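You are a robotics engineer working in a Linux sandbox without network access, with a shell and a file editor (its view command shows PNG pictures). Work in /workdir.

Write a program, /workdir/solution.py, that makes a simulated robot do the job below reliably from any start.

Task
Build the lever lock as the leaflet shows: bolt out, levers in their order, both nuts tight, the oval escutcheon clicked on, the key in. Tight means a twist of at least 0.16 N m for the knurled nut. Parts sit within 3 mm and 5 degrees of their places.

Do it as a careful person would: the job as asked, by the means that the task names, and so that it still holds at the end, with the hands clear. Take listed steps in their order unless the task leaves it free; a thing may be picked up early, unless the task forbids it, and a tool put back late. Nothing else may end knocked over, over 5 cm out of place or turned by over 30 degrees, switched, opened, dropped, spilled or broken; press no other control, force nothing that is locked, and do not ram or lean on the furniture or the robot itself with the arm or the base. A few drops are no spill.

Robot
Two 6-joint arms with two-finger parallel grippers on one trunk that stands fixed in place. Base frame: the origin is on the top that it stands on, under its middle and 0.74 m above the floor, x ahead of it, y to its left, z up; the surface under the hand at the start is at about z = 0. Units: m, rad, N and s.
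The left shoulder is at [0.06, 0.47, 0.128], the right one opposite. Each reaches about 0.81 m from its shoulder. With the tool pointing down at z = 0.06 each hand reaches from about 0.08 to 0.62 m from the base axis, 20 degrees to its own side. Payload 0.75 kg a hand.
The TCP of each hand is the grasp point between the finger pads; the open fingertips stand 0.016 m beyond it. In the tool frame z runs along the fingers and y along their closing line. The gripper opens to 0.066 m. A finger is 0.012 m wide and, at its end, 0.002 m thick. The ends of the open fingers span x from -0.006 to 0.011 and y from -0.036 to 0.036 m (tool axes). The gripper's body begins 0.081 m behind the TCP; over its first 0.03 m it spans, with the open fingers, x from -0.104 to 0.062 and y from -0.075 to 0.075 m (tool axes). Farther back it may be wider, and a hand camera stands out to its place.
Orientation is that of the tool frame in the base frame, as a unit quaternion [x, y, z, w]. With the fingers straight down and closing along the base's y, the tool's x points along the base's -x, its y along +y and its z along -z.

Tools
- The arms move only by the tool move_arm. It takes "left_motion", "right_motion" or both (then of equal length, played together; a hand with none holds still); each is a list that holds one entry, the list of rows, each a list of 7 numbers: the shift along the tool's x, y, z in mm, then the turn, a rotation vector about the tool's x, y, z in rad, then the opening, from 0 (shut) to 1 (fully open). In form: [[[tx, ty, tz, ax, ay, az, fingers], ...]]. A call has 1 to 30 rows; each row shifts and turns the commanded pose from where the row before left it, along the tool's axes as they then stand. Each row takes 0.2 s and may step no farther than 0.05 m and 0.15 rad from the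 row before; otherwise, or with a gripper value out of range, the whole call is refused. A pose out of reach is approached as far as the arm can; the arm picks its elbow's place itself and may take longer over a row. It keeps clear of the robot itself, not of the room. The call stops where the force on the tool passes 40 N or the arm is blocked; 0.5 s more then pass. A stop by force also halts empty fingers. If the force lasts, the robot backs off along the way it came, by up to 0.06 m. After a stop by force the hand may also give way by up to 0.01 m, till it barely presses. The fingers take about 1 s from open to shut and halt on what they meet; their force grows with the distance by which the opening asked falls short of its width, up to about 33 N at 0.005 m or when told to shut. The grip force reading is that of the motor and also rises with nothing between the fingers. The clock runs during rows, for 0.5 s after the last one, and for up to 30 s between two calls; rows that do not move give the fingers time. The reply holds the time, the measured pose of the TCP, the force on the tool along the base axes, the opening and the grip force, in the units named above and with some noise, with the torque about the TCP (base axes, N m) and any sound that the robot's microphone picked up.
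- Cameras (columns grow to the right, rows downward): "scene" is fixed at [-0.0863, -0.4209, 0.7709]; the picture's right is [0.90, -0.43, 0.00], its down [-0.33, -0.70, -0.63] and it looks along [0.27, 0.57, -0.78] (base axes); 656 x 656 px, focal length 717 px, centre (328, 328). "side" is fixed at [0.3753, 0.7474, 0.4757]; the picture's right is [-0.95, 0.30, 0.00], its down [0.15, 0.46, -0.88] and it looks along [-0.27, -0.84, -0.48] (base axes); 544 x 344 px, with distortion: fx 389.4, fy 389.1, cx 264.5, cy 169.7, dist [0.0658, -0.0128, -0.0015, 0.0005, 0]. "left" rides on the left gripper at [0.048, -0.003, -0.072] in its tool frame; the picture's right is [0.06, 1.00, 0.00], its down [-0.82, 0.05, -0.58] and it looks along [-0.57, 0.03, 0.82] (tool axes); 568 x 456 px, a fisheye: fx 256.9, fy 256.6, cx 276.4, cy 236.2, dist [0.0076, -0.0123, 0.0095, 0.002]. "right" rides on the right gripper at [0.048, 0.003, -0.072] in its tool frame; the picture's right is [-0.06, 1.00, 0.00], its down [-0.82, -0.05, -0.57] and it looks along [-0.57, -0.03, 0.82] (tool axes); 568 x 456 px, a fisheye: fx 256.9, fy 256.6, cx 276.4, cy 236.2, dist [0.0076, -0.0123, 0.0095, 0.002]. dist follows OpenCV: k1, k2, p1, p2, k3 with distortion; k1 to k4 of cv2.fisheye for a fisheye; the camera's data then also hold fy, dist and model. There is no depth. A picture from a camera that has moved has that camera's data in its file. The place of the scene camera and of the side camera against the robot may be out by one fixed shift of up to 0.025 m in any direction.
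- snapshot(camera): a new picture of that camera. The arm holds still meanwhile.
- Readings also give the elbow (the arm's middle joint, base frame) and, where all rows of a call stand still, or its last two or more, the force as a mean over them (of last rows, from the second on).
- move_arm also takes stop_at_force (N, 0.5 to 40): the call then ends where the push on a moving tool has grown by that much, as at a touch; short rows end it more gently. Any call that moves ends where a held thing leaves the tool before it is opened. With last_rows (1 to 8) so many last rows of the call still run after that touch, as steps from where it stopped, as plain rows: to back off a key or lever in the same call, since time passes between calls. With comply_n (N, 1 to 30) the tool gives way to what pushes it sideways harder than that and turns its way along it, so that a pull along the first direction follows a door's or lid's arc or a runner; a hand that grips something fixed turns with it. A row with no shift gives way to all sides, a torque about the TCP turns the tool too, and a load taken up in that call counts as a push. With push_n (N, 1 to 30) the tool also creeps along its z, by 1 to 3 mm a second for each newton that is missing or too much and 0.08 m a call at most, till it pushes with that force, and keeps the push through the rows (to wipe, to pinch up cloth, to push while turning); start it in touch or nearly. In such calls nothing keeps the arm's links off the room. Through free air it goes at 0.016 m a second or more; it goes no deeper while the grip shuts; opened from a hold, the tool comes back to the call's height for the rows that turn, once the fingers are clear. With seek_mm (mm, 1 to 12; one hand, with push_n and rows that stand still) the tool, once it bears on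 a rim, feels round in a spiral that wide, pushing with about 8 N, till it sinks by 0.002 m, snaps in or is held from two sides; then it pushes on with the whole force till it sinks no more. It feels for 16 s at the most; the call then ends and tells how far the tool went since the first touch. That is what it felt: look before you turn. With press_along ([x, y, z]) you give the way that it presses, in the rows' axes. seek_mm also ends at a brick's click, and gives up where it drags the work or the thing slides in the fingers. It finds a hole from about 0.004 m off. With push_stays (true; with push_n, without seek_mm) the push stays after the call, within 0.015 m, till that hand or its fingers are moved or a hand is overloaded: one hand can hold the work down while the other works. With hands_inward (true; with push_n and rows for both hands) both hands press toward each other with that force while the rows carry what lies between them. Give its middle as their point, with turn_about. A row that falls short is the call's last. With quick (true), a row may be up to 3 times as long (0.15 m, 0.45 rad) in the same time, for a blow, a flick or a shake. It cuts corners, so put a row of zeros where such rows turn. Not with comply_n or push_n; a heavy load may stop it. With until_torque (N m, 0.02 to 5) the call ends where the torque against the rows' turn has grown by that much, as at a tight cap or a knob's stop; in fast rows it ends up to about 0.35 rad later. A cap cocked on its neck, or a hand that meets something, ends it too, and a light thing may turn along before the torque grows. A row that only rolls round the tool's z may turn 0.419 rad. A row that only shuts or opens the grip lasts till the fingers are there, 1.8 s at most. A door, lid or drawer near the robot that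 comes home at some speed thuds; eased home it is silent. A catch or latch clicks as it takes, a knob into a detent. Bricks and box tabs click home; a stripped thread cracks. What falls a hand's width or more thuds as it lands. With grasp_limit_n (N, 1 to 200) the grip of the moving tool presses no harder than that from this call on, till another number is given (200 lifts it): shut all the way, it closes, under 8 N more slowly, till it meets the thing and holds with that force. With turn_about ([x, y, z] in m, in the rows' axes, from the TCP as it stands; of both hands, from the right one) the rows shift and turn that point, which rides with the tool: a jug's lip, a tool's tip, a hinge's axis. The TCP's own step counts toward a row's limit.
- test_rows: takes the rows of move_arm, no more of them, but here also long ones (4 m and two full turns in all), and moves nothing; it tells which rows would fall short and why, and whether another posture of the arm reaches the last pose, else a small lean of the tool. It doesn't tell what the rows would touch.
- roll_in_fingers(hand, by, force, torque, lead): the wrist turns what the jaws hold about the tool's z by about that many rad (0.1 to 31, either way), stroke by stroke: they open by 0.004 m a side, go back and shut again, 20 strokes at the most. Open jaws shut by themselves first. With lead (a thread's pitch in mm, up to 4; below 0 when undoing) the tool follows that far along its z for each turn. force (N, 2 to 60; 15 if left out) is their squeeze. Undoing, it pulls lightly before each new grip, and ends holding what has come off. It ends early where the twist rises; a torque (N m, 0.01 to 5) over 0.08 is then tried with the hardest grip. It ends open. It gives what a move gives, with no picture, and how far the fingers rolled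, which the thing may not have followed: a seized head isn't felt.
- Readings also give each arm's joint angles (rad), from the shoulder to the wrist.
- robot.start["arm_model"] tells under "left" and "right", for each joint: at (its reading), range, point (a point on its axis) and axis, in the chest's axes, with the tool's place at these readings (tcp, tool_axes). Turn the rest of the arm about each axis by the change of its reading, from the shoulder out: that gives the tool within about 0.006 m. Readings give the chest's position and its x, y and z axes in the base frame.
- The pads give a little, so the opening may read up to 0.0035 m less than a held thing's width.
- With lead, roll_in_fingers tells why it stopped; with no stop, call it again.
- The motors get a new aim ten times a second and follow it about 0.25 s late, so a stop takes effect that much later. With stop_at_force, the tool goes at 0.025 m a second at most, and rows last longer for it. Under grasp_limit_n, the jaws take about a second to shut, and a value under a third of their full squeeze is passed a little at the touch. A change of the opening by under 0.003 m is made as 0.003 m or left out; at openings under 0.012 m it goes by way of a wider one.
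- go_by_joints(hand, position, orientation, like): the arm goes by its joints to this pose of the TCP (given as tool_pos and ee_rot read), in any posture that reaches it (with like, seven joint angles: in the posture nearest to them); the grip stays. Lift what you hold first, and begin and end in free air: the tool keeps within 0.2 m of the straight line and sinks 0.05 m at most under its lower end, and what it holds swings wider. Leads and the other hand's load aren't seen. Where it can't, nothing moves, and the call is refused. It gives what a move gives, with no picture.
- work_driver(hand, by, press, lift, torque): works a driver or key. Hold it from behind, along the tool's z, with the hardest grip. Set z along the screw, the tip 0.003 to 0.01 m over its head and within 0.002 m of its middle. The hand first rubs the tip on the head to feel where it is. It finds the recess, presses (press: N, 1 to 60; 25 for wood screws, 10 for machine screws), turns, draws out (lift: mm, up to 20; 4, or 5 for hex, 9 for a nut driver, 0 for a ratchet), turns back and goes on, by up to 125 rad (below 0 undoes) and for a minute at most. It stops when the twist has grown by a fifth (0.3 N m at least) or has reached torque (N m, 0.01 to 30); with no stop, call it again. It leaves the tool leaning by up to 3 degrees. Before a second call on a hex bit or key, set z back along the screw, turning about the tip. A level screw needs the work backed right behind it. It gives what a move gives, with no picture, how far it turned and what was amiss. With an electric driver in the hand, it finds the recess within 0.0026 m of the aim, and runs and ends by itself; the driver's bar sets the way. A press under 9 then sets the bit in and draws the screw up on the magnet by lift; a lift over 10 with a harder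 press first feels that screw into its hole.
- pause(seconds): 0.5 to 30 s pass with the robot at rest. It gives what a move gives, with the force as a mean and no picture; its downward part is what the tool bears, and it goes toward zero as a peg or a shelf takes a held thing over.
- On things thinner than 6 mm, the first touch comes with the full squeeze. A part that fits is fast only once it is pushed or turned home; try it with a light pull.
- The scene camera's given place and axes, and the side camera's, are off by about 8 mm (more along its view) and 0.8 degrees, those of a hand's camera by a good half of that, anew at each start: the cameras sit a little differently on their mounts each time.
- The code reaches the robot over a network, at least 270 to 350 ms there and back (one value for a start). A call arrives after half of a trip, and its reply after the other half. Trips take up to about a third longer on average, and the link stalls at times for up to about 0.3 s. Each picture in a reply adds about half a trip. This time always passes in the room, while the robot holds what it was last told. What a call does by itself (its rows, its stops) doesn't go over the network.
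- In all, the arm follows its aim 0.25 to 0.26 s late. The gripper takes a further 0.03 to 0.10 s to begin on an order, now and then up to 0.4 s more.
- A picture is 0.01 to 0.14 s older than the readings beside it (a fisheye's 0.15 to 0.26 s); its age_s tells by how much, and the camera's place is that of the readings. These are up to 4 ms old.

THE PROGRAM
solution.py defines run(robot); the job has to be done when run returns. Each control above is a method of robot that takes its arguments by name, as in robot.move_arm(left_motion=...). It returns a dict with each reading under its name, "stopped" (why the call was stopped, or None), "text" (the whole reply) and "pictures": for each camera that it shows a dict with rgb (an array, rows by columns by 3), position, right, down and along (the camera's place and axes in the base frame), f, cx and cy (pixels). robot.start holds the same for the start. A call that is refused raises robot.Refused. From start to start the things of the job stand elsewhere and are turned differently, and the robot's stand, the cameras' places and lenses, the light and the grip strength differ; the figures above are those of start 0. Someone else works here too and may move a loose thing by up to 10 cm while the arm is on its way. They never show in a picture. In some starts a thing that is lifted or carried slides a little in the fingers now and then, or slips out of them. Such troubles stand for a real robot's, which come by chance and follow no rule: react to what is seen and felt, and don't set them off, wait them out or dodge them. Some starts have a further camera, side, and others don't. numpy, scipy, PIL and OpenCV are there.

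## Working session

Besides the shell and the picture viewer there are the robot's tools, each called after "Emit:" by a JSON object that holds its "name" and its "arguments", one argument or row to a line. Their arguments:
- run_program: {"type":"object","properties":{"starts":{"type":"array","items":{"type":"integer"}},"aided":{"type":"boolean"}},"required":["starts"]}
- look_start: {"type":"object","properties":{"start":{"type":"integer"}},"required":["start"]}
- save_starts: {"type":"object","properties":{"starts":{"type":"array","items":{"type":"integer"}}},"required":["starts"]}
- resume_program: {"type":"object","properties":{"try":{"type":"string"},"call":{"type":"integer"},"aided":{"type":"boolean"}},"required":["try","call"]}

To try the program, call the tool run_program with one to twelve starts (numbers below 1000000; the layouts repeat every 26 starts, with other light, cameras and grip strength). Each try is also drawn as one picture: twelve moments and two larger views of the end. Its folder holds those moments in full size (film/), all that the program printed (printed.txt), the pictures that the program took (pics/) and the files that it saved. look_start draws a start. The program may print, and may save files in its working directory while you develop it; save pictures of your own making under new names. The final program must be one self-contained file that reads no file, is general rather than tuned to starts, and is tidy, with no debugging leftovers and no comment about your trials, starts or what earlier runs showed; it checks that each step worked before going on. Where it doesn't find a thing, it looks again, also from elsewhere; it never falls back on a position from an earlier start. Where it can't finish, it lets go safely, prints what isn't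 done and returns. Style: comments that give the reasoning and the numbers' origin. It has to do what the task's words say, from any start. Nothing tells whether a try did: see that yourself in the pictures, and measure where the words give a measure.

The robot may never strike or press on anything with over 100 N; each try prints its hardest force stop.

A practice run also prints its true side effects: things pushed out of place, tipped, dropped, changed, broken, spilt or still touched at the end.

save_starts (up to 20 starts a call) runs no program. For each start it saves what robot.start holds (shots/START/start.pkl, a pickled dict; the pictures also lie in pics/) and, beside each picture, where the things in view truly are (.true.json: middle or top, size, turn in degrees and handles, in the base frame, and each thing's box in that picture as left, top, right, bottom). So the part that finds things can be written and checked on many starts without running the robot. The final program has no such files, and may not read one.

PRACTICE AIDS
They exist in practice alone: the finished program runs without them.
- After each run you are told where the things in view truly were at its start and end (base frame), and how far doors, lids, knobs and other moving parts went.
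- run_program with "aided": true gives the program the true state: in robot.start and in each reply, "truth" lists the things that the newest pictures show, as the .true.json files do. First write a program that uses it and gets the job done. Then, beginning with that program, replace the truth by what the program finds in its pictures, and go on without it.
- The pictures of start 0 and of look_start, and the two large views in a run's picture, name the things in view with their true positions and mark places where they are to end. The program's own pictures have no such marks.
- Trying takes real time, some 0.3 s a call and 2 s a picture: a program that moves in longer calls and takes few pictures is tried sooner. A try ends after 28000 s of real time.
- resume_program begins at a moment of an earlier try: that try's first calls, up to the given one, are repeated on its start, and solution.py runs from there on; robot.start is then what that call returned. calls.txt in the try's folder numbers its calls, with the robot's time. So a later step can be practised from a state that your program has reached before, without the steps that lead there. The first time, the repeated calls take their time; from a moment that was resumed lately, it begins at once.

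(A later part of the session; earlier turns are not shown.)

View /workdir/v/a.png

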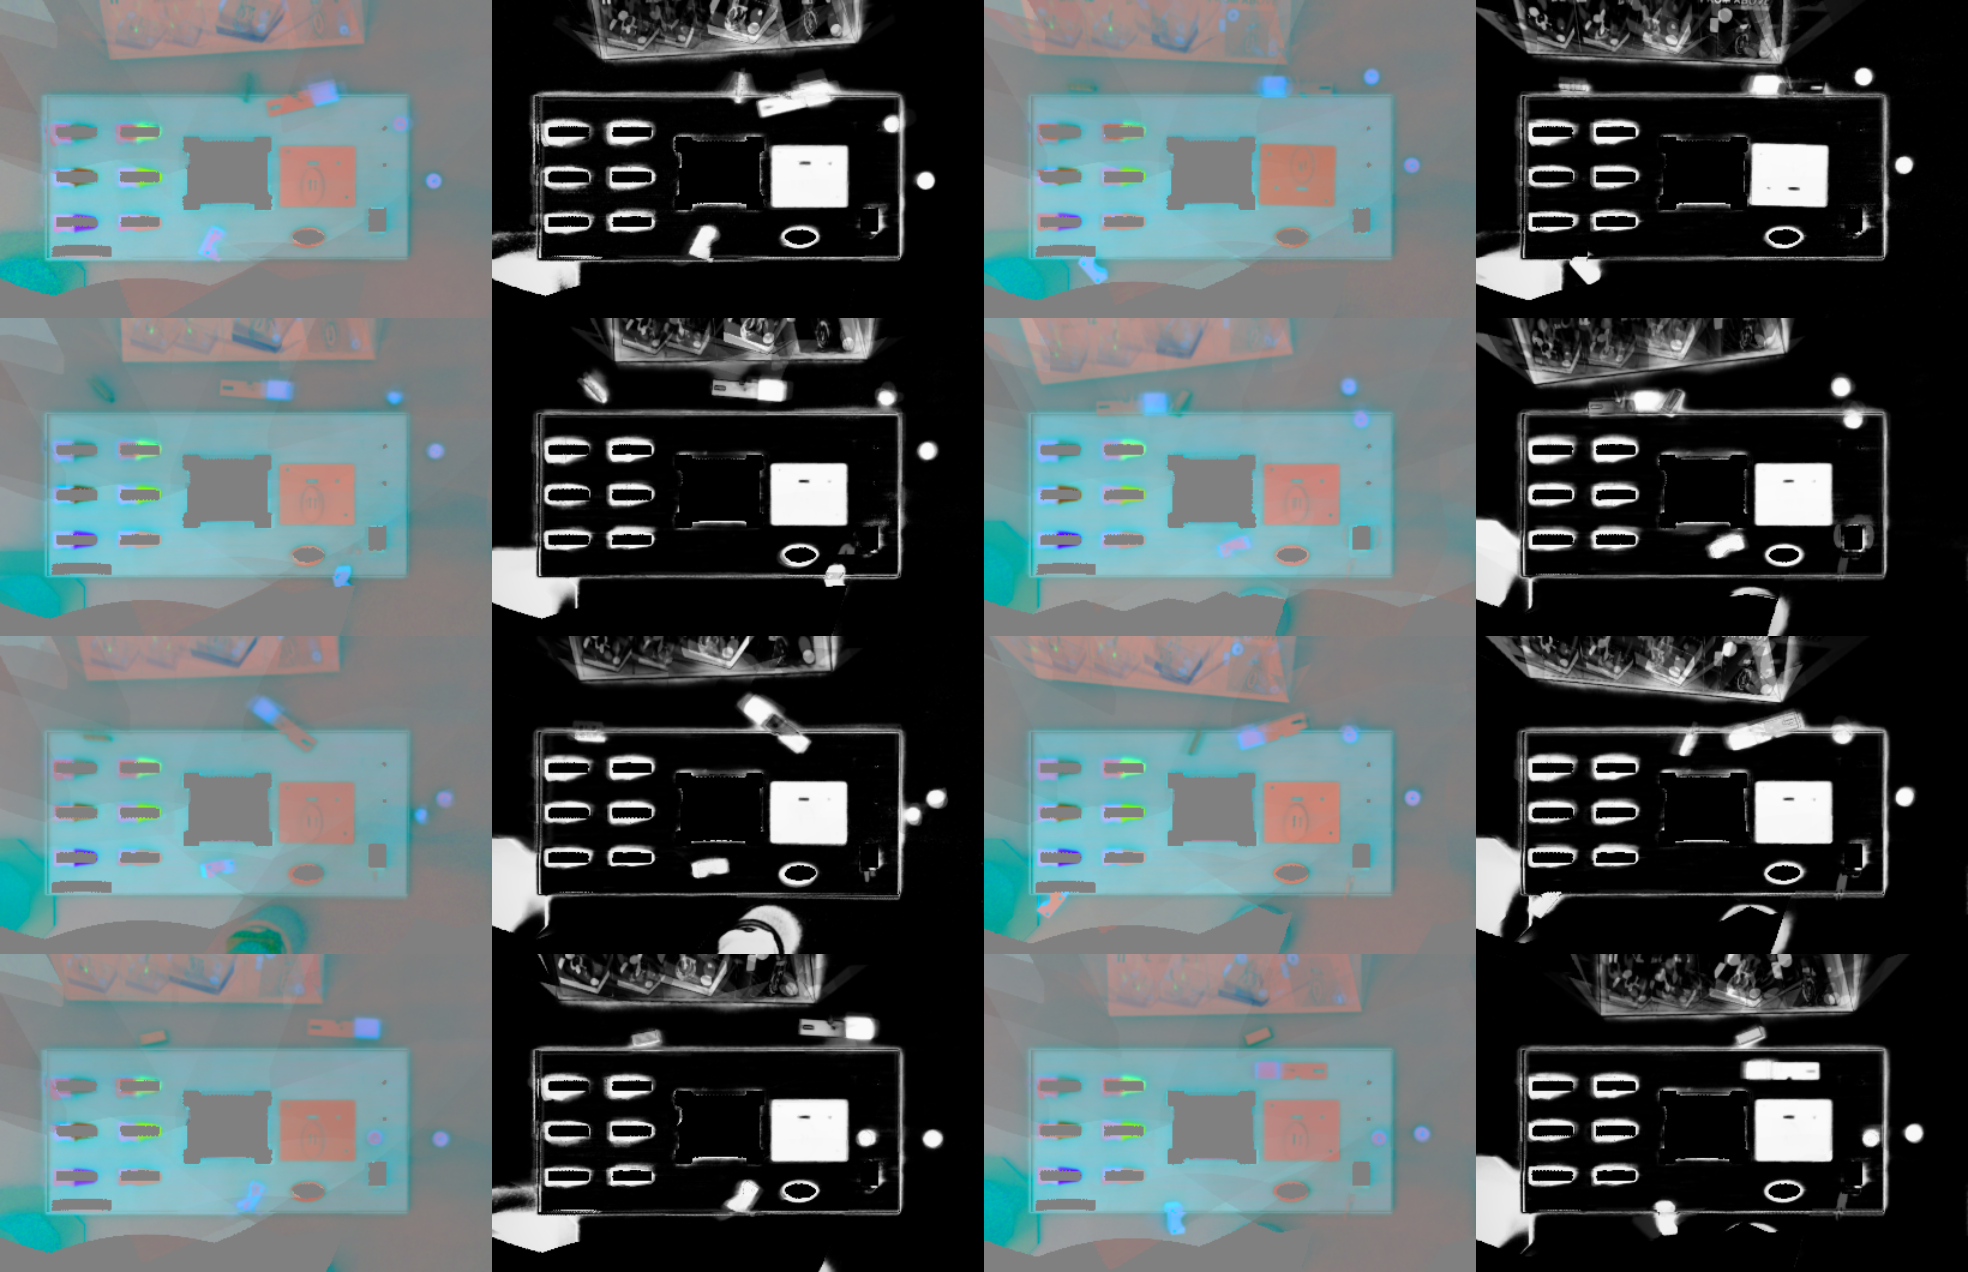

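```bash
cd /workdir && ls -la src ex && cat mk.sh && wc -l src/*.py && cat src/a_geometry.py src/b_view.py
```

```text
ex:
total 16
drwxr-xr-x  2 agent agent 4096 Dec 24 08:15 .
drwxr-xr-x 11 agent agent 4096 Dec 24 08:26 ..
-rw-r--r--  1 agent agent  437 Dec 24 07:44 e1.py
-rw-r--r--  1 agent agent 1223 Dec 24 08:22 e2.py

src:
total 108
drwxr-xr-x  2 agent agent  4096 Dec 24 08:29 .
drwxr-xr-x 11 agent agent  4096 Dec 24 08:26 ..
-rw-r--r--  1 agent agent  8234 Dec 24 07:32 a_geometry.py
-rw-r--r--  1 agent agent 10207 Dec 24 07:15 b_view.py
-rw-r--r--  1 agent agent  2620 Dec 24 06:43 c_chain.py
-rw-r--r--  1 agent agent  4138 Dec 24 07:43 d_fingers.py
-rw-r--r--  1 agent agent  9957 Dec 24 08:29 e_parts.py
-rw-r--r--  1 agent agent  8505 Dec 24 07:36 f_arm.py
-rw-r--r--  1 agent agent  4629 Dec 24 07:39 g_relief.py
-rw-r--r--  1 agent agent  5451 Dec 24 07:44 h_scene.py
-rw-r--r--  1 agent agent  4547 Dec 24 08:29 h_search.py
-rw-r--r--  1 agent agent  3679 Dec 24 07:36 i_planning.py
-rw-r--r--  1 agent agent  2246 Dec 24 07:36 j_handling.py
-rw-r--r--  1 agent agent  4405 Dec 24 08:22 z_log.py
#!/bin/bash
# mk.sh [experiment]: build solution.py
cd /workdir
if [ -z "$1" ]; then cat src/[a-y]_*.py > solution.py; else cat src/[a-y]_*.py src/z_log.py ex/$1.py > solution.py; fi
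python3 -m py_compile solution.py && wc -l solution.py
  198 src/a_geometry.py
  188 src/b_view.py
   57 src/c_chain.py
   75 src/d_fingers.py
  166 src/e_parts.py
  168 src/f_arm.py
   82 src/g_relief.py
  100 src/h_scene.py
   80 src/h_search.py
   79 src/i_planning.py
   63 src/j_handling.py
   78 src/z_log.py
 1334 total
import cv2
import numpy as np
from scipy.spatial.transform import Rotation

# --------------------------------------------------------------------------------------
# Poses: 4 x 4 matrices in millimetres; angles are given in degrees.
# --------------------------------------------------------------------------------------

X, Y, Z = np.eye(3)


def pose(place=(0, 0, 0), axes=None):
    T = np.eye(4)
    T[:3, 3] = place
    if axes is not None:
        T[:3, :3] = axes
    return T


def shift(x=0.0, y=0.0, z=0.0):
    return pose((x, y, z))


def turn(axis, degrees):
    return pose(axes=Rotation.from_rotvec(np.radians(degrees) * unit(axis)).as_matrix())


def inverse(T):
    return pose(-T[:3, :3].T @ T[:3, 3], T[:3, :3].T)


def carry(T, points):
    return np.asarray(points, float) @ T[:3, :3].T + T[:3, 3]


def unit(v):
    v = np.asarray(v, float)
    return v / np.maximum(np.linalg.norm(v, axis=-1, keepdims=True), 1e-12)


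def as_pose(step):
    """The pose for six numbers: a shift in mm and a rotation vector in degrees."""
    return pose(step[:3], Rotation.from_rotvec(np.radians(step[3:])).as_matrix())


def as_step(T):
    return np.r_[T[:3, 3], np.degrees(Rotation.from_matrix(T[:3, :3]).as_rotvec())]


def gap(A, B):
    """How far two poses are apart: (mm, degrees)."""
    step = as_step(inverse(A) @ B)
    return np.linalg.norm(step[:3]), np.linalg.norm(step[3:])


def yaw_of(T):
    return np.degrees(np.arctan2(T[1, 0] - T[0, 1], T[0, 0] + T[1, 1]))


def tilt_of(T):
    return np.degrees(np.arccos(np.clip(T[2, 2], -1, 1)))


def wrap(degrees):
    return (degrees + 180) % 360 - 180


def doubt(sigmas, frame=np.eye(4)):
    """The covariance of a pose whose errors (3 in mm, 3 in degrees) are independent in `frame`."""
    R, arm = frame[:3, :3], np.radians(np.cross(frame[:3, 3], frame[:3, :3].T).T)
    root = np.block([[R, arm], [np.zeros((3, 3)), R]]) * sigmas
    return root @ root.T


# --------------------------------------------------------------------------------------
# Shapes: every thing is a few prisms, seen by the cameras as sample points on their edges.
# --------------------------------------------------------------------------------------

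def box(x0, x1, y0, y1):
    return np.array([(x0, y0), (x1, y0), (x1, y1), (x0, y1)], float)


def oval(x, y, rx, ry=None, corners=24):
    a = np.arange(corners) * 2 * np.pi / corners
    return np.c_[x + rx * np.cos(a), y + (ry or rx) * np.sin(a)]


def rounded_box(x0, x1, y0, y1, radius):
    centres = [(x1 - radius, y1 - radius), (x0 + radius, y1 - radius),
               (x0 + radius, y0 + radius), (x1 - radius, y0 + radius)]
    return np.vstack([oval(x, y, radius, corners=16)[np.arange(4 * i, 4 * i + 5) % 16]
                      for i, (x, y) in enumerate(centres)])


def cross2(a, b):
    return a[..., 0] * b[..., 1] - a[..., 1] * b[..., 0]


class Prism:
    """An outline with holes, raised from z0 to z1 in `frame`. `rims` names the ends whose
    edges show ("t" top, "b" bottom, "s" the sides); `tag` lets a fit pick out or skip it."""

    def __init__(self, outline, z0, z1, holes=(), frame=None, rims="tbs", tag="", sparse=1):
        self.rings = []
        for i, ring in enumerate([outline, *holes]):
            ring = np.asarray(ring, float)
            anticlockwise = cross2(ring, np.roll(ring, -1, 0)).sum() > 0
            self.rings.append(ring if anticlockwise == (i == 0) else ring[::-1])
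        self.z0, self.z1, self.rims, self.tag, self.sparse = z0, z1, rims, tag, sparse
        self.frame = np.eye(4) if frame is None else frame
        self.starts = np.vstack(self.rings)
        self.sides = np.vstack([np.roll(ring, -1, 0) - ring for ring in self.rings])
        self.low, self.high = self.starts.min(0), self.starts.max(0)
        self.corners = carry(self.frame, [(*corner, z) for z in (z0, z1) for corner in self.rings[0]])

    def contains(self, points):
        """Even-odd test of plane points against the outline and its holes."""
        rel = points[:, None] - self.starts
        rise = self.sides[:, 1]
        spans = (rel[..., 1] >= 0) != (rel[..., 1] >= rise)
        return (spans & ((cross2(self.sides, rel) > 0) == (rise > 0))).sum(1) % 2 == 1

    def hides(self, points, eye):
        """Which lines of sight from `points` to `eye` run through this prism."""
        back = inverse(self.frame)
        points, eye = carry(back, points), carry(back, eye)
        way = eye - points
        way[np.abs(way) < 1e-9] = 1e-9
        t0 = (np.r_[self.low, self.z0] - points) / way
        t1 = (np.r_[self.high, self.z1] - points) / way
        enter = np.maximum(np.minimum(t0, t1).max(1), 0)
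        leave = np.minimum(np.maximum(t0, t1).min(1), 1)
        hidden = enter < leave
        near = np.flatnonzero(hidden)
        if len(near):
            a = (points[near] + way[near] * enter[near, None])[:, :2]
            d = (way[near] * (leave - enter)[near, None])[:, :2]
            rel = self.starts - a[:, None]
            det = cross2(d[:, None], self.sides)
            det[np.abs(det) < 1e-12] = 1e-12
            s, t = cross2(rel, self.sides) / det, cross2(rel, d[:, None]) / det
            crossed = ((s > 0) & (s < 1) & (t >= 0) & (t <= 1)).any(1)
            hidden[near] = crossed | self.contains(a + d / 2)
        return hidden

    def edges(self):
        """Its edges as (start, end, normal of one face, normal of the other, smooth)."""
        for ring in self.rings:
            way = unit(np.roll(ring, -1, 0) - ring)
            normals = np.c_[way[:, 1], -way[:, 0], np.zeros(len(ring))]
            for i, a in enumerate(ring):
                b = ring[(i + 1) % len(ring)]
                if "t" in self.rims:
                    yield np.r_[a, self.z1], np.r_[b, self.z1], Z, normals[i], False
                if "b" in self.rims:
                    yield np.r_[a, self.z0], np.r_[b, self.z0], -Z, normals[i], False
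                if "s" in self.rims and self.z1 - self.z0 > 3.5:
                    smooth = normals[i] @ normals[i - 1] > 0.85
                    yield np.r_[a, self.z0], np.r_[a, self.z1], normals[i - 1], normals[i], smooth


class Shape:
    """Prisms and painted lines (start, end, normal of their face), sampled `spacing` mm apart."""

    def __init__(self, prisms, lines=(), spacing=2.0, counts=None):
        self.prisms = prisms
        edges = [(carry(p.frame, a), carry(p.frame, b), p.frame[:3, :3] @ n, p.frame[:3, :3] @ m,
                  smooth, p.tag, p.sparse) for p in prisms for a, b, n, m, smooth in p.edges()]
        edges += [(np.array(a, float), np.array(b, float), n, n, False, "line", 1) for a, b, n in lines]
        a, b, n, m, smooth, tags, sparse = (np.array(column) for column in zip(*edges))
        length = np.linalg.norm(b - a, axis=1) / sparse
        self.counts = np.maximum(np.round(length / spacing), 1).astype(int) if counts is None else counts
        self.edge = np.repeat(np.arange(len(a)), self.counts)
        part = np.concatenate([(np.arange(k) + 0.5) / k for k in self.counts])
        self.points = a[self.edge] + (b - a)[self.edge] * part[:, None]
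        self.tangents = unit(b - a)[self.edge]
        self.normals = n[self.edge], m[self.edge]
        self.smooth, self.tags = smooth[self.edge], tags[self.edge]
        self.weights = np.minimum(length / self.counts / spacing, 1)[self.edge]
        self.corners = np.vstack([prism.corners for prism in prisms] + [self.points[self.tags == "line"]])
        self.low, self.high = self.corners.min(0), self.corners.max(0)
        self.middle = (self.low + self.high) / 2

    def hides(self, points, eye):
        hidden = np.zeros(len(points), bool)
        for prism in self.prisms:
            hidden |= prism.hides(points, eye)
        return hidden

    def seen_from(self, eye):
        """Which samples show from `eye`; a round side shows only where it is the outline."""
        sight = unit(eye - self.points)
        one, other = ((sight * n).sum(1) > 0 for n in self.normals)
        seen = np.where(self.smooth, one != other, one | other)
        lifted = self.points + 0.3 * sight + 0.1 * unit(self.normals[0] + self.normals[1])
        seen[seen] = ~self.hides(lifted[seen], eye)
        return seen


# --------------------------------------------------------------------------------------
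# Pictures, and fitting a shape's edges to them
# --------------------------------------------------------------------------------------

class View:
    """One picture with its lens and the camera's pose (right, down, along)."""

    def __init__(self, picture):
        self.rgb = picture["rgb"].astype(np.float32)
        axes = np.column_stack([picture["right"], picture["down"], picture["along"]])
        self.pose = pose(1000 * np.asarray(picture["position"]), Rotation.from_matrix(axes).as_matrix())
        self.focal = np.array([picture["f"], picture.get("fy", picture["f"])])
        self.centre = np.array([picture["cx"], picture["cy"]])
        self.fisheye = picture.get("model") == "fisheye"
        self.dist = np.asarray(picture.get("dist", np.zeros(5)), float)
        self.smoothed = cv2.GaussianBlur(self.rgb, (0, 0), 0.6)
        self.maps = {}
        self.free = np.ones(self.rgb.shape[:2], np.uint8)      # 0 where nothing can be seen
        if self.fisheye:
            self.free[:] = 0                                    # the lens fills a circle only
            cv2.circle(self.free, tuple(int(c) for c in self.centre), 272, 1, -1)
        self.free[:3] = self.free[-3:] = self.free[:, :3] = self.free[:, -3:] = 0

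    @property
    def eye(self):
        return self.pose[:3, 3]

    def bend(self, angle):
        return angle * np.polyval(np.r_[self.dist[3::-1], 1], angle ** 2)

    def project(self, points):
        P = (np.asarray(points, float) - self.eye) @ self.pose[:3, :3]
        if self.fisheye:
            r = np.maximum(np.hypot(P[..., 0], P[..., 1]), 1e-9)
            flat = P[..., :2] * (self.bend(np.minimum(np.arctan2(r, P[..., 2]), 1.6)) / r)[..., None]
        else:
            flat = P[..., :2] / np.maximum(P[..., 2:], 1e-3)
            r2 = np.minimum((flat ** 2).sum(-1, keepdims=True), 2)
            flat = flat * (1 + self.dist[0] * r2 + self.dist[1] * r2 ** 2)
        return flat * self.focal + self.centre

    def rays(self, pixels):
        flat = (np.asarray(pixels, float) - self.centre) / self.focal
        r = np.maximum(np.linalg.norm(flat, axis=-1, keepdims=True), 1e-9)
        if self.fisheye:
            table = np.linspace(0, 1.6, 400)
            angle = np.interp(r, self.bend(table), table)
        else:
            table = np.linspace(0, 1.4, 400)
            angle = np.arctan(np.interp(r, table * (1 + self.dist[0] * table ** 2 + self.dist[1] * table ** 4), table))
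        return np.concatenate([flat / r * np.sin(angle), np.cos(angle)], -1) @ self.pose[:3, :3].T

    def on_level(self, pixels, z):
        rays = self.rays(pixels)
        return self.eye + rays * (z - self.eye[2]) / np.minimum(rays[..., 2:], -1e-3)

    def sample(self, image, pixels, how=cv2.INTER_LINEAR):
        grid = np.asarray(pixels, np.float32)
        flat = grid.reshape(len(grid), -1, 2)
        return cv2.remap(image, flat, None, how).reshape(grid.shape[:-1] + image.shape[2:])

    def is_free(self, pixels):
        return self.sample(self.free, pixels, cv2.INTER_NEAREST) > 0

    def edge_maps(self, spread):
        """Edge strength (0 to 1) in eight directions, each widened by `spread` pixels."""
        if spread not in self.maps:
            level = self.smoothed.mean(2) + 40
            gx, gy = (cv2.Sobel(self.smoothed, cv2.CV_32F, i, 1 - i, scale=1 / 8) / level[..., None]
                      for i in (1, 0))
            xx, xy, yy = (gx * gx).mean(2), (gx * gy).mean(2), (gy * gy).mean(2)
            strength = np.sqrt(np.hypot(xx - yy, 2 * xy))
            strength = strength ** 2 / (strength ** 2 + 0.035 ** 2) * self.free
            angle = np.arctan2(2 * xy, xx - yy)
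            disc = cv2.getStructuringElement(cv2.MORPH_ELLIPSE, (2 * spread + 1,) * 2)
            maps = []
            for k in range(8):
                along = strength * np.maximum(np.cos(angle - k * np.pi / 4), 0) ** 2
                maps.append(cv2.GaussianBlur(cv2.dilate(along.astype(np.float32), disc), (0, 0), 0.4 + spread / 2))
            self.maps[spread] = np.array(maps)
        return self.maps[spread]

    def outline(self, shape, T, others=(), skip=()):
        """The shape's visible samples: their indices, pixels, normals in the picture and weights."""
        seen = shape.seen_from(carry(inverse(T), self.eye)) & ~np.isin(shape.tags, skip)
        index = np.flatnonzero(seen)
        points = carry(T, shape.points[index])
        pixels = self.project(points)
        keep = self.is_free(pixels) if len(index) else np.zeros(0, bool)
        lifted = points + 0.5 * unit(self.eye - points)
        for other, place in others:
            back = inverse(place)
            keep[keep] = ~other.hides(carry(back, lifted[keep]), carry(back, self.eye))
        index, points, pixels = index[keep], points[keep], pixels[keep]
        tangents = shape.tangents[index] @ T[:3, :3].T
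        along = unit(self.project(points + 0.2 * tangents) - pixels)
        broadside = np.linalg.norm(np.cross(tangents, unit(self.eye - points)), axis=1)
        return index, pixels, along[:, ::-1] * (1, -1), shape.weights[index] * broadside

    def trace(self, pixels, normals, reach):
        """Looks `reach` pixels to both sides of each pixel for the likeliest edge. Gives its
        offset, its strength (0 to 1) and which way it turns brighter."""
        steps = np.arange(-reach - 1.5, reach + 1.6, 0.5)
        along = normals[:, ::-1] * (1, -1)
        line = pixels[:, None] + normals[:, None] * steps[:, None]
        profile = sum(self.sample(self.smoothed, line + k * along[:, None]) for k in (-1, 0, 1)) / 3
        slope = profile[:, 2:] - profile[:, :-2]
        steep = np.sqrt((slope ** 2).mean(2))
        strength = steep / (profile[:, 1:-1].mean(2) + 40)
        strength = strength ** 2 / (strength ** 2 + 0.03 ** 2) * self.is_free(line[:, 1:-1])
        peak = (steep[:, 1:-1] >= steep[:, :-2]) & (steep[:, 1:-1] > steep[:, 2:])
        merit = peak * strength[:, 1:-1] * steep[:, 1:-1] ** 0.3 * np.exp(-(steps[2:-2] / (reach + 0.5)) ** 2)
        rows, best = np.arange(len(pixels)), merit.argmax(1) + 1
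        left, mid, right = (steep[rows, best + k] for k in (-1, 0, 1))
        offset = steps[best + 1] + 0.25 * np.clip((right - left) / np.maximum(2 * mid - left - right, 1e-6), -1, 1)
        found = strength[rows, best] * (merit.max(1) > 0)
        return offset, found, slope[rows, best].mean(1) / np.maximum(mid, 1e-6)


class Fit:
    """A fitted pose, its covariance, how much of the shape's visible edges was found there
    (0 to 1), and how many samples that rests on."""

    def __init__(self, T, cov, support=0.0, count=0.0):
        self.pose, self.cov, self.support, self.count = T, cov, support, count


def fit(shape, start, views, cov, reaches=(4, 3, 2, 1.5), prior=None, others=(), skip=()):
    """Moves the shape till its edges lie on those in the pictures. `cov` tells how far, in the
    shape's own axes, the pose is expected to differ from `prior`. A seventh unknown takes up
    glare, which makes bright faces look a fraction of a pixel wider all round."""
    T, glare = start, 0.0
    prior = start if prior is None else prior
    pull = np.eye(7) / 0.4 ** 2
    pull[:6, :6] = np.linalg.inv(cov)
    for reach in reaches:
        traces = []
        for view in views:
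            index, pixels, normals, weights = view.outline(shape, T, others, skip)
            if len(index):
                offset, found, sign = view.trace(pixels, normals, reach)
                aims = (pixels * normals).sum(1) + offset
                traces.append((view, shape.points[index], normals, aims, weights, found, sign))
        if not traces:
            return Fit(prior, cov)
        for _ in range(3):
            H, g = pull.copy(), -pull @ np.r_[as_step(inverse(prior) @ T), glare]
            support = count = 0.0
            for view, points, normals, aims, weights, found, sign in traces:
                at = (view.project(carry(T, points + 0.05 * np.eye(4, 3)[:, None])) * normals).sum(2)
                across = (at[:3] - at[3]).T / 0.05
                J = np.c_[across, np.radians(np.cross(points, across)), -sign]
                miss = aims - at[3] + glare * sign
                # Neighbouring samples err together, so each counts as if it were off by a pixel.
                w = weights * found / (1 + (miss / (0.3 * reach + 0.1)) ** 2) ** 2
                H += J.T @ (J * w[:, None])
                g += J.T @ (w * miss)
                support += (weights * found * np.exp(-(miss / 1.2) ** 2)).sum()
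                count += weights.sum()
            step = np.linalg.solve(H, g)
            T, glare = T @ as_pose(step[:6]), glare + step[6]
    return Fit(T, np.linalg.inv(H)[:6, :6], support / max(count, 1e-6), count)


def sweep(view, shape, poses, radius, spread=2, others=(), skip=(), keep=4):
    """Slides the shape, at each of the poses, up to `radius` pixels over the picture. Gives the
    best (score, pose); a slide is taken as a swing of the pose about the camera."""
    maps = view.edge_maps(spread)
    height, width = maps.shape[1:]
    steps = np.arange(-(radius // spread) * spread, radius + 1, spread)
    slides = np.stack(np.meshgrid(steps, steps), -1).reshape(-1, 2)
    results = []
    for T in poses:
        index, pixels, normals, weights = view.outline(shape, T, others, skip)
        if len(index) < 8:
            continue
        some = slice(None, None, len(index) // 200 + 1)
        way = np.round(np.arctan2(normals[some, 1], normals[some, 0]) * 8 / np.pi).astype(int) % 8
        at = np.round(pixels[some]).astype(int) + slides[:, None]
        scores = maps[way, np.clip(at[..., 1], 0, height - 1), np.clip(at[..., 0], 0, width - 1)]
        scores = scores @ weights[some] / weights[some].sum()
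        middle = pixels.mean(0)
        a, b = view.rays(np.array([middle, middle + slides[scores.argmax()]]))
        swing = pose(axes=Rotation.from_rotvec(np.cross(a, b)).as_matrix())
        results.append((scores.max(), pose(view.eye) @ swing @ pose(-view.eye) @ T))
    return sorted(results, key=lambda result: -result[0])[:keep]
```

```bash
cd /workdir && cat src/c_chain.py src/d_fingers.py src/e_parts.py
```

```text
# --------------------------------------------------------------------------------------
# Kinematics
# --------------------------------------------------------------------------------------

MOVING = [0, 1, 3, 4, 5, 6]         # the third of the seven joints in the readings is a dummy
DOWN = turn(Y, 180)                 # fingers straight down, closing along y, camera towards -x


class Chain:
    """An arm's six joints as arm_model gives them; joint angles are in radians."""

    def __init__(self, start, hand):
        model = start["arm_model"][hand]
        chest = pose(1000 * np.array(start["chest position"]))
        self.zero = np.array(model["at"])[MOVING]
        self.limits = np.array(model["range"])[MOVING]
        self.points = carry(chest, 1000 * np.array(model["point"])[MOVING])
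        self.axes = unit(np.array(model["axis"])[MOVING])
        axes = Rotation.from_matrix(np.array(model["tool_axes"]).T).as_matrix()
        self.tool = chest @ pose(1000 * np.array(model["tcp"]), axes)
        self.skews = np.cross(self.axes[:, None], np.eye(3)).transpose(0, 2, 1)

    def spread(self, q):
        """The tool's pose, and a point on each joint's axis and that axis, at the angles q."""
        angle = (q - self.zero)[:, None, None]
        turns = np.eye(3) + np.sin(angle) * self.skews + (1 - np.cos(angle)) * self.skews @ self.skews
        R, p = np.eye(3), np.zeros(3)
        points, axes = np.empty((6, 3)), np.empty((6, 3))
        for i in range(6):
            points[i], axes[i] = R @ self.points[i] + p, R @ self.axes[i]
            R = R @ turns[i]
            p = points[i] - R @ self.points[i]
        return pose(p, R) @ self.tool, points, axes

    def forward(self, q):
        return self.spread(q)[0]

    def jacobian(self, q):
        """The tool's pose, and its shift (mm) and turn (rad) in base axes per radian of each joint."""
        T, points, axes = self.spread(q)
        return T, np.vstack([np.cross(axes, T[:3, 3] - points).T, axes.T])

    def solve(self, target, q):
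        """The joint angles near q that reach the target, or None."""
        scale = np.r_[1, 1, 1, 200, 200, 200]
        for _ in range(30):
            T, J = self.jacobian(q)
            miss = scale * np.r_[target[:3, 3] - T[:3, 3],
                                 Rotation.from_matrix(target[:3, :3] @ T[:3, :3].T).as_rotvec()]
            if np.abs(miss).max() < 0.005:
                return q
            J = J * scale[:, None]
            step = np.linalg.solve(J.T @ J + np.eye(6), J.T @ miss)
            q = q + step * min(1, 0.6 / np.abs(step).max())
        return None


# --------------------------------------------------------------------------------------
# The fingers, in the tool frame. Measured in hand pictures taken at several openings: each is
# a triangular frame whose inner face leans in by 1 in 10, so that the tips meet first.
# --------------------------------------------------------------------------------------

TIP = 16.0                          # the tips stand this far beyond the TCP
PAD = 3.15                          # x of the middle of the 10 mm wide tips
WIDEST = 66.0


def on_finger(x, z, thickness=0.0):
    return (x, 0.1 * (TIP - z) + thickness, z)


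def bulge(angles, thickness):
    return [on_finger(16.3 + 11.2 * np.cos(a), -49.7 + 11.2 * np.sin(a), thickness) for a in np.radians(angles)]


# The edges of a finger that its own camera sees against the background.
FINGER_EDGES = [[on_finger(-1.8, TIP), on_finger(8.1, TIP)],
                [on_finger(-1.8, TIP), on_finger(-25.1, -50)],
                [on_finger(8.1, TIP, 1.55), on_finger(17.84, -32, 18.46)],
                bulge(range(-20, 51, 10), 18.85),
                [on_finger(-15, -55.5), on_finger(16, -55.5)]]
# Convex pieces that make up a finger: the tip, the middle and the root.
FINGER_PIECES = [[on_finger(x, z, t) for z, xs, thick in sections for x in xs for t in (0, thick)] for sections in (
    [(TIP, (-1.8, 8.1), 1.6), (-36, (-20.2, 18.7), 19)],
    [(-36, (-20.2, 18.7), 19), (-42, (-22.3, 24.7), 19), (-47, (-24, 27.4), 19), (-54, (-26, 27.4), 19),
     (-60, (-24, 21), 19)],
    [(-60, (-19, 19), 19), (-78, (-19, 19), 19)])]


def both_fingers(points, opening):
    return [np.asarray(points) * (1, side, 1) + (0, side * opening / 2, 0) for side in (1, -1)]


def along_all_edges(corners, steps=5):
    """Points on all lines between the corners: a fisheye bends a convex body's edges."""
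    corners = np.asarray(corners, float)
    parts = np.linspace(0, 1, steps + 1)[:, None, None, None]
    return (corners * parts + corners[:, None] * (1 - parts)).reshape(-1, 3)


def blank_fingers(view, tool, opening, margin=2):
    """Marks what the fingers cover in a hand picture as not to be seen."""
    covered = np.zeros_like(view.free)
    for piece in FINGER_PIECES:
        for points in both_fingers(along_all_edges(piece), opening):
            pixels = view.project(carry(tool, points)).astype(np.float32)
            cv2.fillConvexPoly(covered, np.round(16 * cv2.convexHull(pixels)).astype(np.int32), 1, shift=4)
    view.free[cv2.dilate(covered, cv2.getStructuringElement(cv2.MORPH_ELLIPSE, (2 * margin + 1,) * 2)) > 0] = 0


def find_fingers(view, tool, opening):
    """Where the tool truly is for this camera, from the outline of its dark, open fingers."""
    lines = [(a, b, -side * Y) for edge in FINGER_EDGES
             for side, points in zip((1, -1), both_fingers(edge, opening)) for a, b in zip(points, points[1:])]
    shape = Shape([], lines, spacing=1.5)
    index, pixels, normals, _ = view.outline(shape, tool)
    # Of many shifts, take the one where it is darkest just inside the outline and lightest outside.
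    cores = both_fingers(on_finger(0, -25, 6), opening)
    inward = view.project(carry(tool, np.where(shape.points[index, 1:2] > 0, *cores))) - pixels
    normals *= np.sign((normals * inward).sum(1))[:, None]
    light = np.log(cv2.GaussianBlur(view.rgb.max(2), (0, 0), 2) + 10)
    steps = np.arange(-12, 12.1, 1.5)
    shifts = np.stack(np.meshgrid(steps, steps, steps), -1).reshape(-1, 3)
    at = view.project(carry(tool, shape.points[index[::2]] + shifts[:, None]))
    contrast = view.sample(light, at - 4 * normals[::2]) - view.sample(light, at + 4 * normals[::2])
    best = shifts[(np.clip(contrast, -0.7, 0.7) * view.is_free(at)).mean(1).argmax()]
    # Only the edge at the fingers' root tells their distance, so the fit starts from several.
    cov = doubt((5, 5, 5, 0.7, 0.7, 0.7))
    first = fit(shape, tool @ pose(best), [view], cov, (6, 4, 3))
    return max((fit(shape, first.pose @ shift(-0.1 * z, 0, z), [view], cov, (6, 4, 3, 2, 1.5), tool)
                for z in np.arange(-4, 4.1, 0.8)), key=lambda found: found.support)

# --------------------------------------------------------------------------------------
# The kit, measured in close hand pictures. The world frame has its origin under the middle
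# of the case, on the board; the bolt shoots along +y. Each part's own axes are those of the
# world once it is in its place.
# --------------------------------------------------------------------------------------

TABLE = -12.0                       # the board is 12 mm thick
BOARD = (-141, 129, -300, 300)
FLOOR, RIM = 3.0, 24.0              # heights of the case's floor and of its walls
PIVOT, KEYHOLE, BOSS = (22, -34), (-10, 8), (-16.5, 7.9)
STUDS = [(41, 49), (-34, -48)]
STUD_TOP, PIVOT_TOP = 36.0, 33.0
PLATE, LEVER = 3.0, 2.5             # thickness of the bolt's plate and of a lever
CAP = 2.0                           # and of the cap's plate


def case_prisms():
    wall = [(35.6, 62), (48.5, 62), (50, 60.5), (50, -60.5), (48.5, -62), (-48.5, -62), (-50, -60.5), (-50, 60.5),
            (-48.5, 62), (8.4, 62), (8.4, 59), (-47, 59), (-47, -59), (47, -59), (47, 59), (35.6, 59)]
    prisms = [Prism(wall, FLOOR, RIM), Prism(rounded_box(-50, 50, -62, 62, 2), 0, FLOOR, rims=""),
              Prism(oval(*KEYHOLE, 5.8), FLOOR, 7, [oval(*KEYHOLE, 3)], rims="t"),
              Prism(oval(*PIVOT, 3), FLOOR, 30, rims=""), Prism(oval(*PIVOT, 1.8), 30, PIVOT_TOP, rims="t"),
              Prism(box(36.75, 38.5, -27.8, 7.8), FLOOR, 11.2, rims="tb")]
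    for stud in STUDS:
        prisms += [Prism(oval(*stud, 4.1), FLOOR, RIM, rims="t"), Prism(oval(*stud, 2.5), RIM, STUD_TOP, rims="ts")]
    for side in (1, -1):            # the ward block's two pins, and the two ends of the comb's pocket
        prisms += [Prism(oval(-34, 8 + 18 * side, 2.35), FLOOR, 15.5, rims=""),
                   Prism(oval(-34, 8 + 18 * side, 1.3), 15.5, 18, rims="t")]
        end = np.array([(47, 22.85), (38.5, 22.85), (38.5, 17.8), (36.75, 17.8), (36.75, 24.6), (47, 24.6)])
        prisms.append(Prism(end * (1, side) + (0, -10), FLOOR, 19))
    return prisms


def board_prisms():
    """The board with its label, and what stands fixed on it: the blocks that hold the case,
    the key's holder, two pegs and the stands of the levers and of the escutcheon."""
    prisms = [Prism(box(*BOARD), TABLE, 0, rims="tb", sparse=3),
              Prism(box(-138, -123.5, 195.5, 293), -1, 0, rims="t", sparse=2),
              Prism(box(-95, -61, -262, -238), 0, 26, rims=""), Prism(oval(-106, -135, 10, 22), 0, 10, rims="")]
    corner = np.array([(50, 48), (59, 48), (59, 71), (38, 71), (38, 62), (50, 62)])
    prisms += [Prism(corner * (a, b), 0, 9, rims="") for a in (1, -1) for b in (1, -1)]
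    prisms += [Prism(oval(x, -262, 2, corners=8), 0, 7, rims="") for x in (14, 75)]
    return prisms + [Prism(box(x - 6, x + 6, y - 4, y + 56), 0, 10, rims="") for x in (69, -6, -81) for y in (120, 225)]


class Grip:
    """The pads close along `axis` on a part that is `width` wide there, their tips 3 mm beyond
    `centre`. The hand may pitch about that axis, and stay up to `give` mm higher to keep
    clear. A grip that is not `final` only serves to turn the part over or to move it."""

    def __init__(self, centre, axis, width, give, pitches=(0,), final=True, pad=PAD):
        self.width, self.give, self.final = width, give, final
        self.holds = [(pose(centre) @ turn(axis, pitch) @ turn(Z, yaw + 90 * axis[0]) @ DOWN @ shift(-pad, 0, 3 - TIP), pitch)
                      for pitch in pitches for yaw in (0, 180)]


ANY_PITCH = np.arange(-180, 180, 7.5)


class Part:
    """`seat` is its place in the lock; it first meets the lock `entry` mm above that, and may be
    let go `drop` mm above it. It shows its `colour` round the point `mark`. `alike` are moves
    after which it is the same, `rests` the ways that it can lie on a flat top."""

    def __init__(self, name, shape, colour, seat, grips, entry, drop, mark=None, alike=(), rests=()):
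        self.name, self.shape, self.colour, self.seat = name, shape, colour, seat
        self.grips, self.entry, self.drop = grips, entry, drop
        self.mark = shape.middle if mark is None else np.array(mark, float)
        self.alike, self.rests = [np.eye(4), *alike], [np.eye(4), *rests]
        self.pose = None            # where it was seen last
        self.seated = False

    def lying(self, turned, spot, level):
        """Its pose when it is turned that way, with its mark over the spot, on a top at that level."""
        x, y, _ = carry(turned, self.mark)
        return shift(spot[0] - x, spot[1] - y, level - carry(turned, self.shape.corners)[:, 2].min()) @ turned

    @property
    def middle(self):
        return carry(self.pose, self.shape.middle)


def comb():
    # Six bright leaves, one for each lever, show on both sides and leave a dark strip below.
    corners = [(-21, 3), (21, 3), (21, 18), (-21, 18)]
    leaves = [((3.6 * side, *a), (3.6 * side, *b), side * X)
              for side in (1, -1) for a, b in zip(corners, np.roll(corners, 1, 0))]
    return Part("spring comb", Shape([Prism(box(-3.5, 3.5, -22, 22), 0, 19)], leaves, 1.5), "steel",
                shift(42.75, -10, FLOOR), [Grip((-2.6, 0, 16), Y, 44, 1), Grip((0, 0, 10), Y, 44, 4.5, ANY_PITCH, False)],
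                16, 4, alike=[turn(Z, 180)], rests=[turn(Y, 90), turn(Y, 180)])


def ward():
    half = np.array([(-6, 23), (-5, 24), (15, 24), (16, 23), (16, 13.2), (12.6, 11), (8.7, 4.2)])
    outline = np.vstack([half, half[::-1] * (1, -1)])
    shape = Shape([Prism(outline, 0, 16, [oval(0, y, 2.65, corners=16) for y in (18, -18)])], spacing=1.5)
    return Part("ward block", shape, "brass", shift(-34, 8, FLOOR),
                [Grip((4, 0, 10), Y, 48, 3), Grip((5, 0, 8), Y, 48, 4, ANY_PITCH, False)], 15, 2,
                rests=[turn(Y, 90), turn(Y, -90)])


def bolt():
    plate = [(12.75, -6.7), (12.75, 70), (-12.75, 70), (-12.75, 43), (-7.9, 43), (-7.9, 35), (-12.75, 35), (-12.75, -6.7)]
    shape = Shape([Prism(plate, 0, PLATE, [box(-3.4, 3.4, -3.3, 14)], rims="t"), Prism(box(-13, 13, 70, 110), 0, 16),
                   Prism(box(-2.2, 2.2, 45.8, 50.2), PLATE, 26, rims="ts")], spacing=1.5)
    return Part("bolt", shape, "brass", shift(*PIVOT, FLOOR),
                [Grip((0, 90, 9), Y, 40, 3), Grip((0, 105, 11), X, 26, 2),
                 Grip((0, 90, 9), Y, 40, 3, ANY_PITCH, False), Grip((0, 85, 8), X, 26, 4, (-30, -15, 0, 15, 30), False)],
                PIVOT_TOP - FLOOR, 2, (0, 90, 8), rests=[turn(Y, 90), turn(Y, -90)])


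def lever(colour, level, belly, slot):
    """The levers differ in how far their belly stands out and in where the gate's slot is."""
    outline = [(14, 20), (14, 61), (-12, 61), (-belly, 56), (2.9 - belly, 42), (-belly, 28), (-12, 20),
               (-9.1, -4), (-4, -9), (4, -9), (10, -4)]
    gate = [(side * x + (slot if x < 2 else 0), y) for side in (1, -1) for x, y in
            [(4.3, 33.1), (4.3, 38.8), (1.6, 38.8), (1.6, 45.1), (4.3, 45.1), (4.3, 51)][::side]]
    shape = Shape([Prism(outline, 0, LEVER, [oval(0, 0, 3.3), gate], rims="t")],
                  [((14, 27.8, LEVER), (-belly, 27.8, LEVER), Z)], 1.5)
    height = FLOOR + PLATE + level * LEVER
    return Part(colour + " lever", shape, colour, shift(*PIVOT, height),
                [Grip(((14 - belly) / 2, 56, 1.2), X, 14 + belly, 2.3)], PIVOT_TOP - height, 6, (0, 13, LEVER))


def cap():
    a = np.radians(np.linspace(-140, 140, 17))
    keyhole = np.vstack([3.1 * np.c_[np.cos(a), np.sin(a)], [(-2.6, 1.85), (-14.8, 1.85), (-14.8, -1.85), (-2.6, -1.85)]])
    holes = [oval(*stud, 2.9) for stud in STUDS] + [oval(*PIVOT, 3.7), box(18.6, 25.5, -1.9, 17.9)]
    shape = Shape([Prism(rounded_box(-50, 50, -62, 62, 3), 0, CAP, holes, rims="t"),
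                   Prism(oval(*BOSS, 31.4, 18.9, 32), CAP, 13, [keyhole + KEYHOLE]),
                   Prism(oval(*BOSS, 31.4, 18.9, 32), 13, 15, [oval(*BOSS, 29, 17.2, 32)], rims="t")])
    return Part("cap", shape, "white", shift(z=RIM), [Grip((*BOSS, 8), Y, 37.8, 3)], STUD_TOP - RIM, 1, (0, 0, CAP))


def nut(stud):
    hole = [oval(0, 0, 2.7, corners=16)]
    shape = Shape([Prism(oval(0, 0, 11.7), 5, 14, hole), Prism(oval(0, 0, 5.5, corners=16), 0, 5, hole)], spacing=1.5)
    # The final grip has the nut on the tool's own axis, about which the wrist will turn it.
    return Part("nut", shape, "brass", shift(*stud, RIM + CAP),
                [Grip((0, 0, 9.5), Y, 23.4, 1.5, pad=0), Grip((0, 0, 9.5), Y, 23.4, 3, ANY_PITCH, False)],
                STUD_TOP - RIM - CAP, 0, alike=[turn(Z, a) for a in range(15, 360, 15)], rests=[turn(Y, 90), turn(Y, 180)])


def escutcheon():
    shape = Shape([Prism(oval(0, 0, 28, 16.5, 32), 0, 1.2, [rounded_box(-10, 10, -3.7, 3.7, 2.5)], rims=""),
                   Prism(oval(0, 0, 28, 16.5, 32), 0, 1.2, [oval(0, 0, 20, 10)], rims="t"),
                   Prism(oval(0, 0, 22, 10.8, 32), 1.2, 3, [rounded_box(-10, 10, -3.7, 3.7, 2.5)], rims="t")], spacing=1.5)
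    return Part("escutcheon", shape, "white", shift(*BOSS, RIM + 13), [Grip((0, 0, 1.5), Y, 33, 1.5)], 3, 5,
                alike=[turn(Z, 180)])


def key():
    shape = Shape([Prism(oval(0, 0, 2.5, corners=16), 0, 57, rims="s"),
                   Prism(oval(0, 70, 14, corners=32), -2.2, 2.2, [oval(0, 70, 7)], turn(X, 90)),
                   Prism(box(-14, -2, -1.3, 1.3), 5, 20)], spacing=1.5)
    return Part("key", shape, "steel", shift(*KEYHOLE, FLOOR), [Grip((0, 0, 68), X, 28, 1, (0, 15, -15, 25, -25, 35, -35))],
                RIM + 16 - FLOOR, 3, (0, 0, 60), rests=[turn(X, 90), turn(X, -90)])


def kit():
    """The parts in the order of the leaflet's steps."""
    levers = [("red", 19.0, -1.4), ("white", 13.2, 1.6), ("blue", 16.1, 0.1),
              ("black", 21.0, -2.4), ("green", 14.6, 0.8), ("purple", 17.6, -0.7)]
    return [comb(), ward(), bolt(), *(lever(colour, level, *cut) for level, (colour, *cut) in enumerate(levers)),
            cap(), *map(nut, STUDS), escutcheon(), key()]
```

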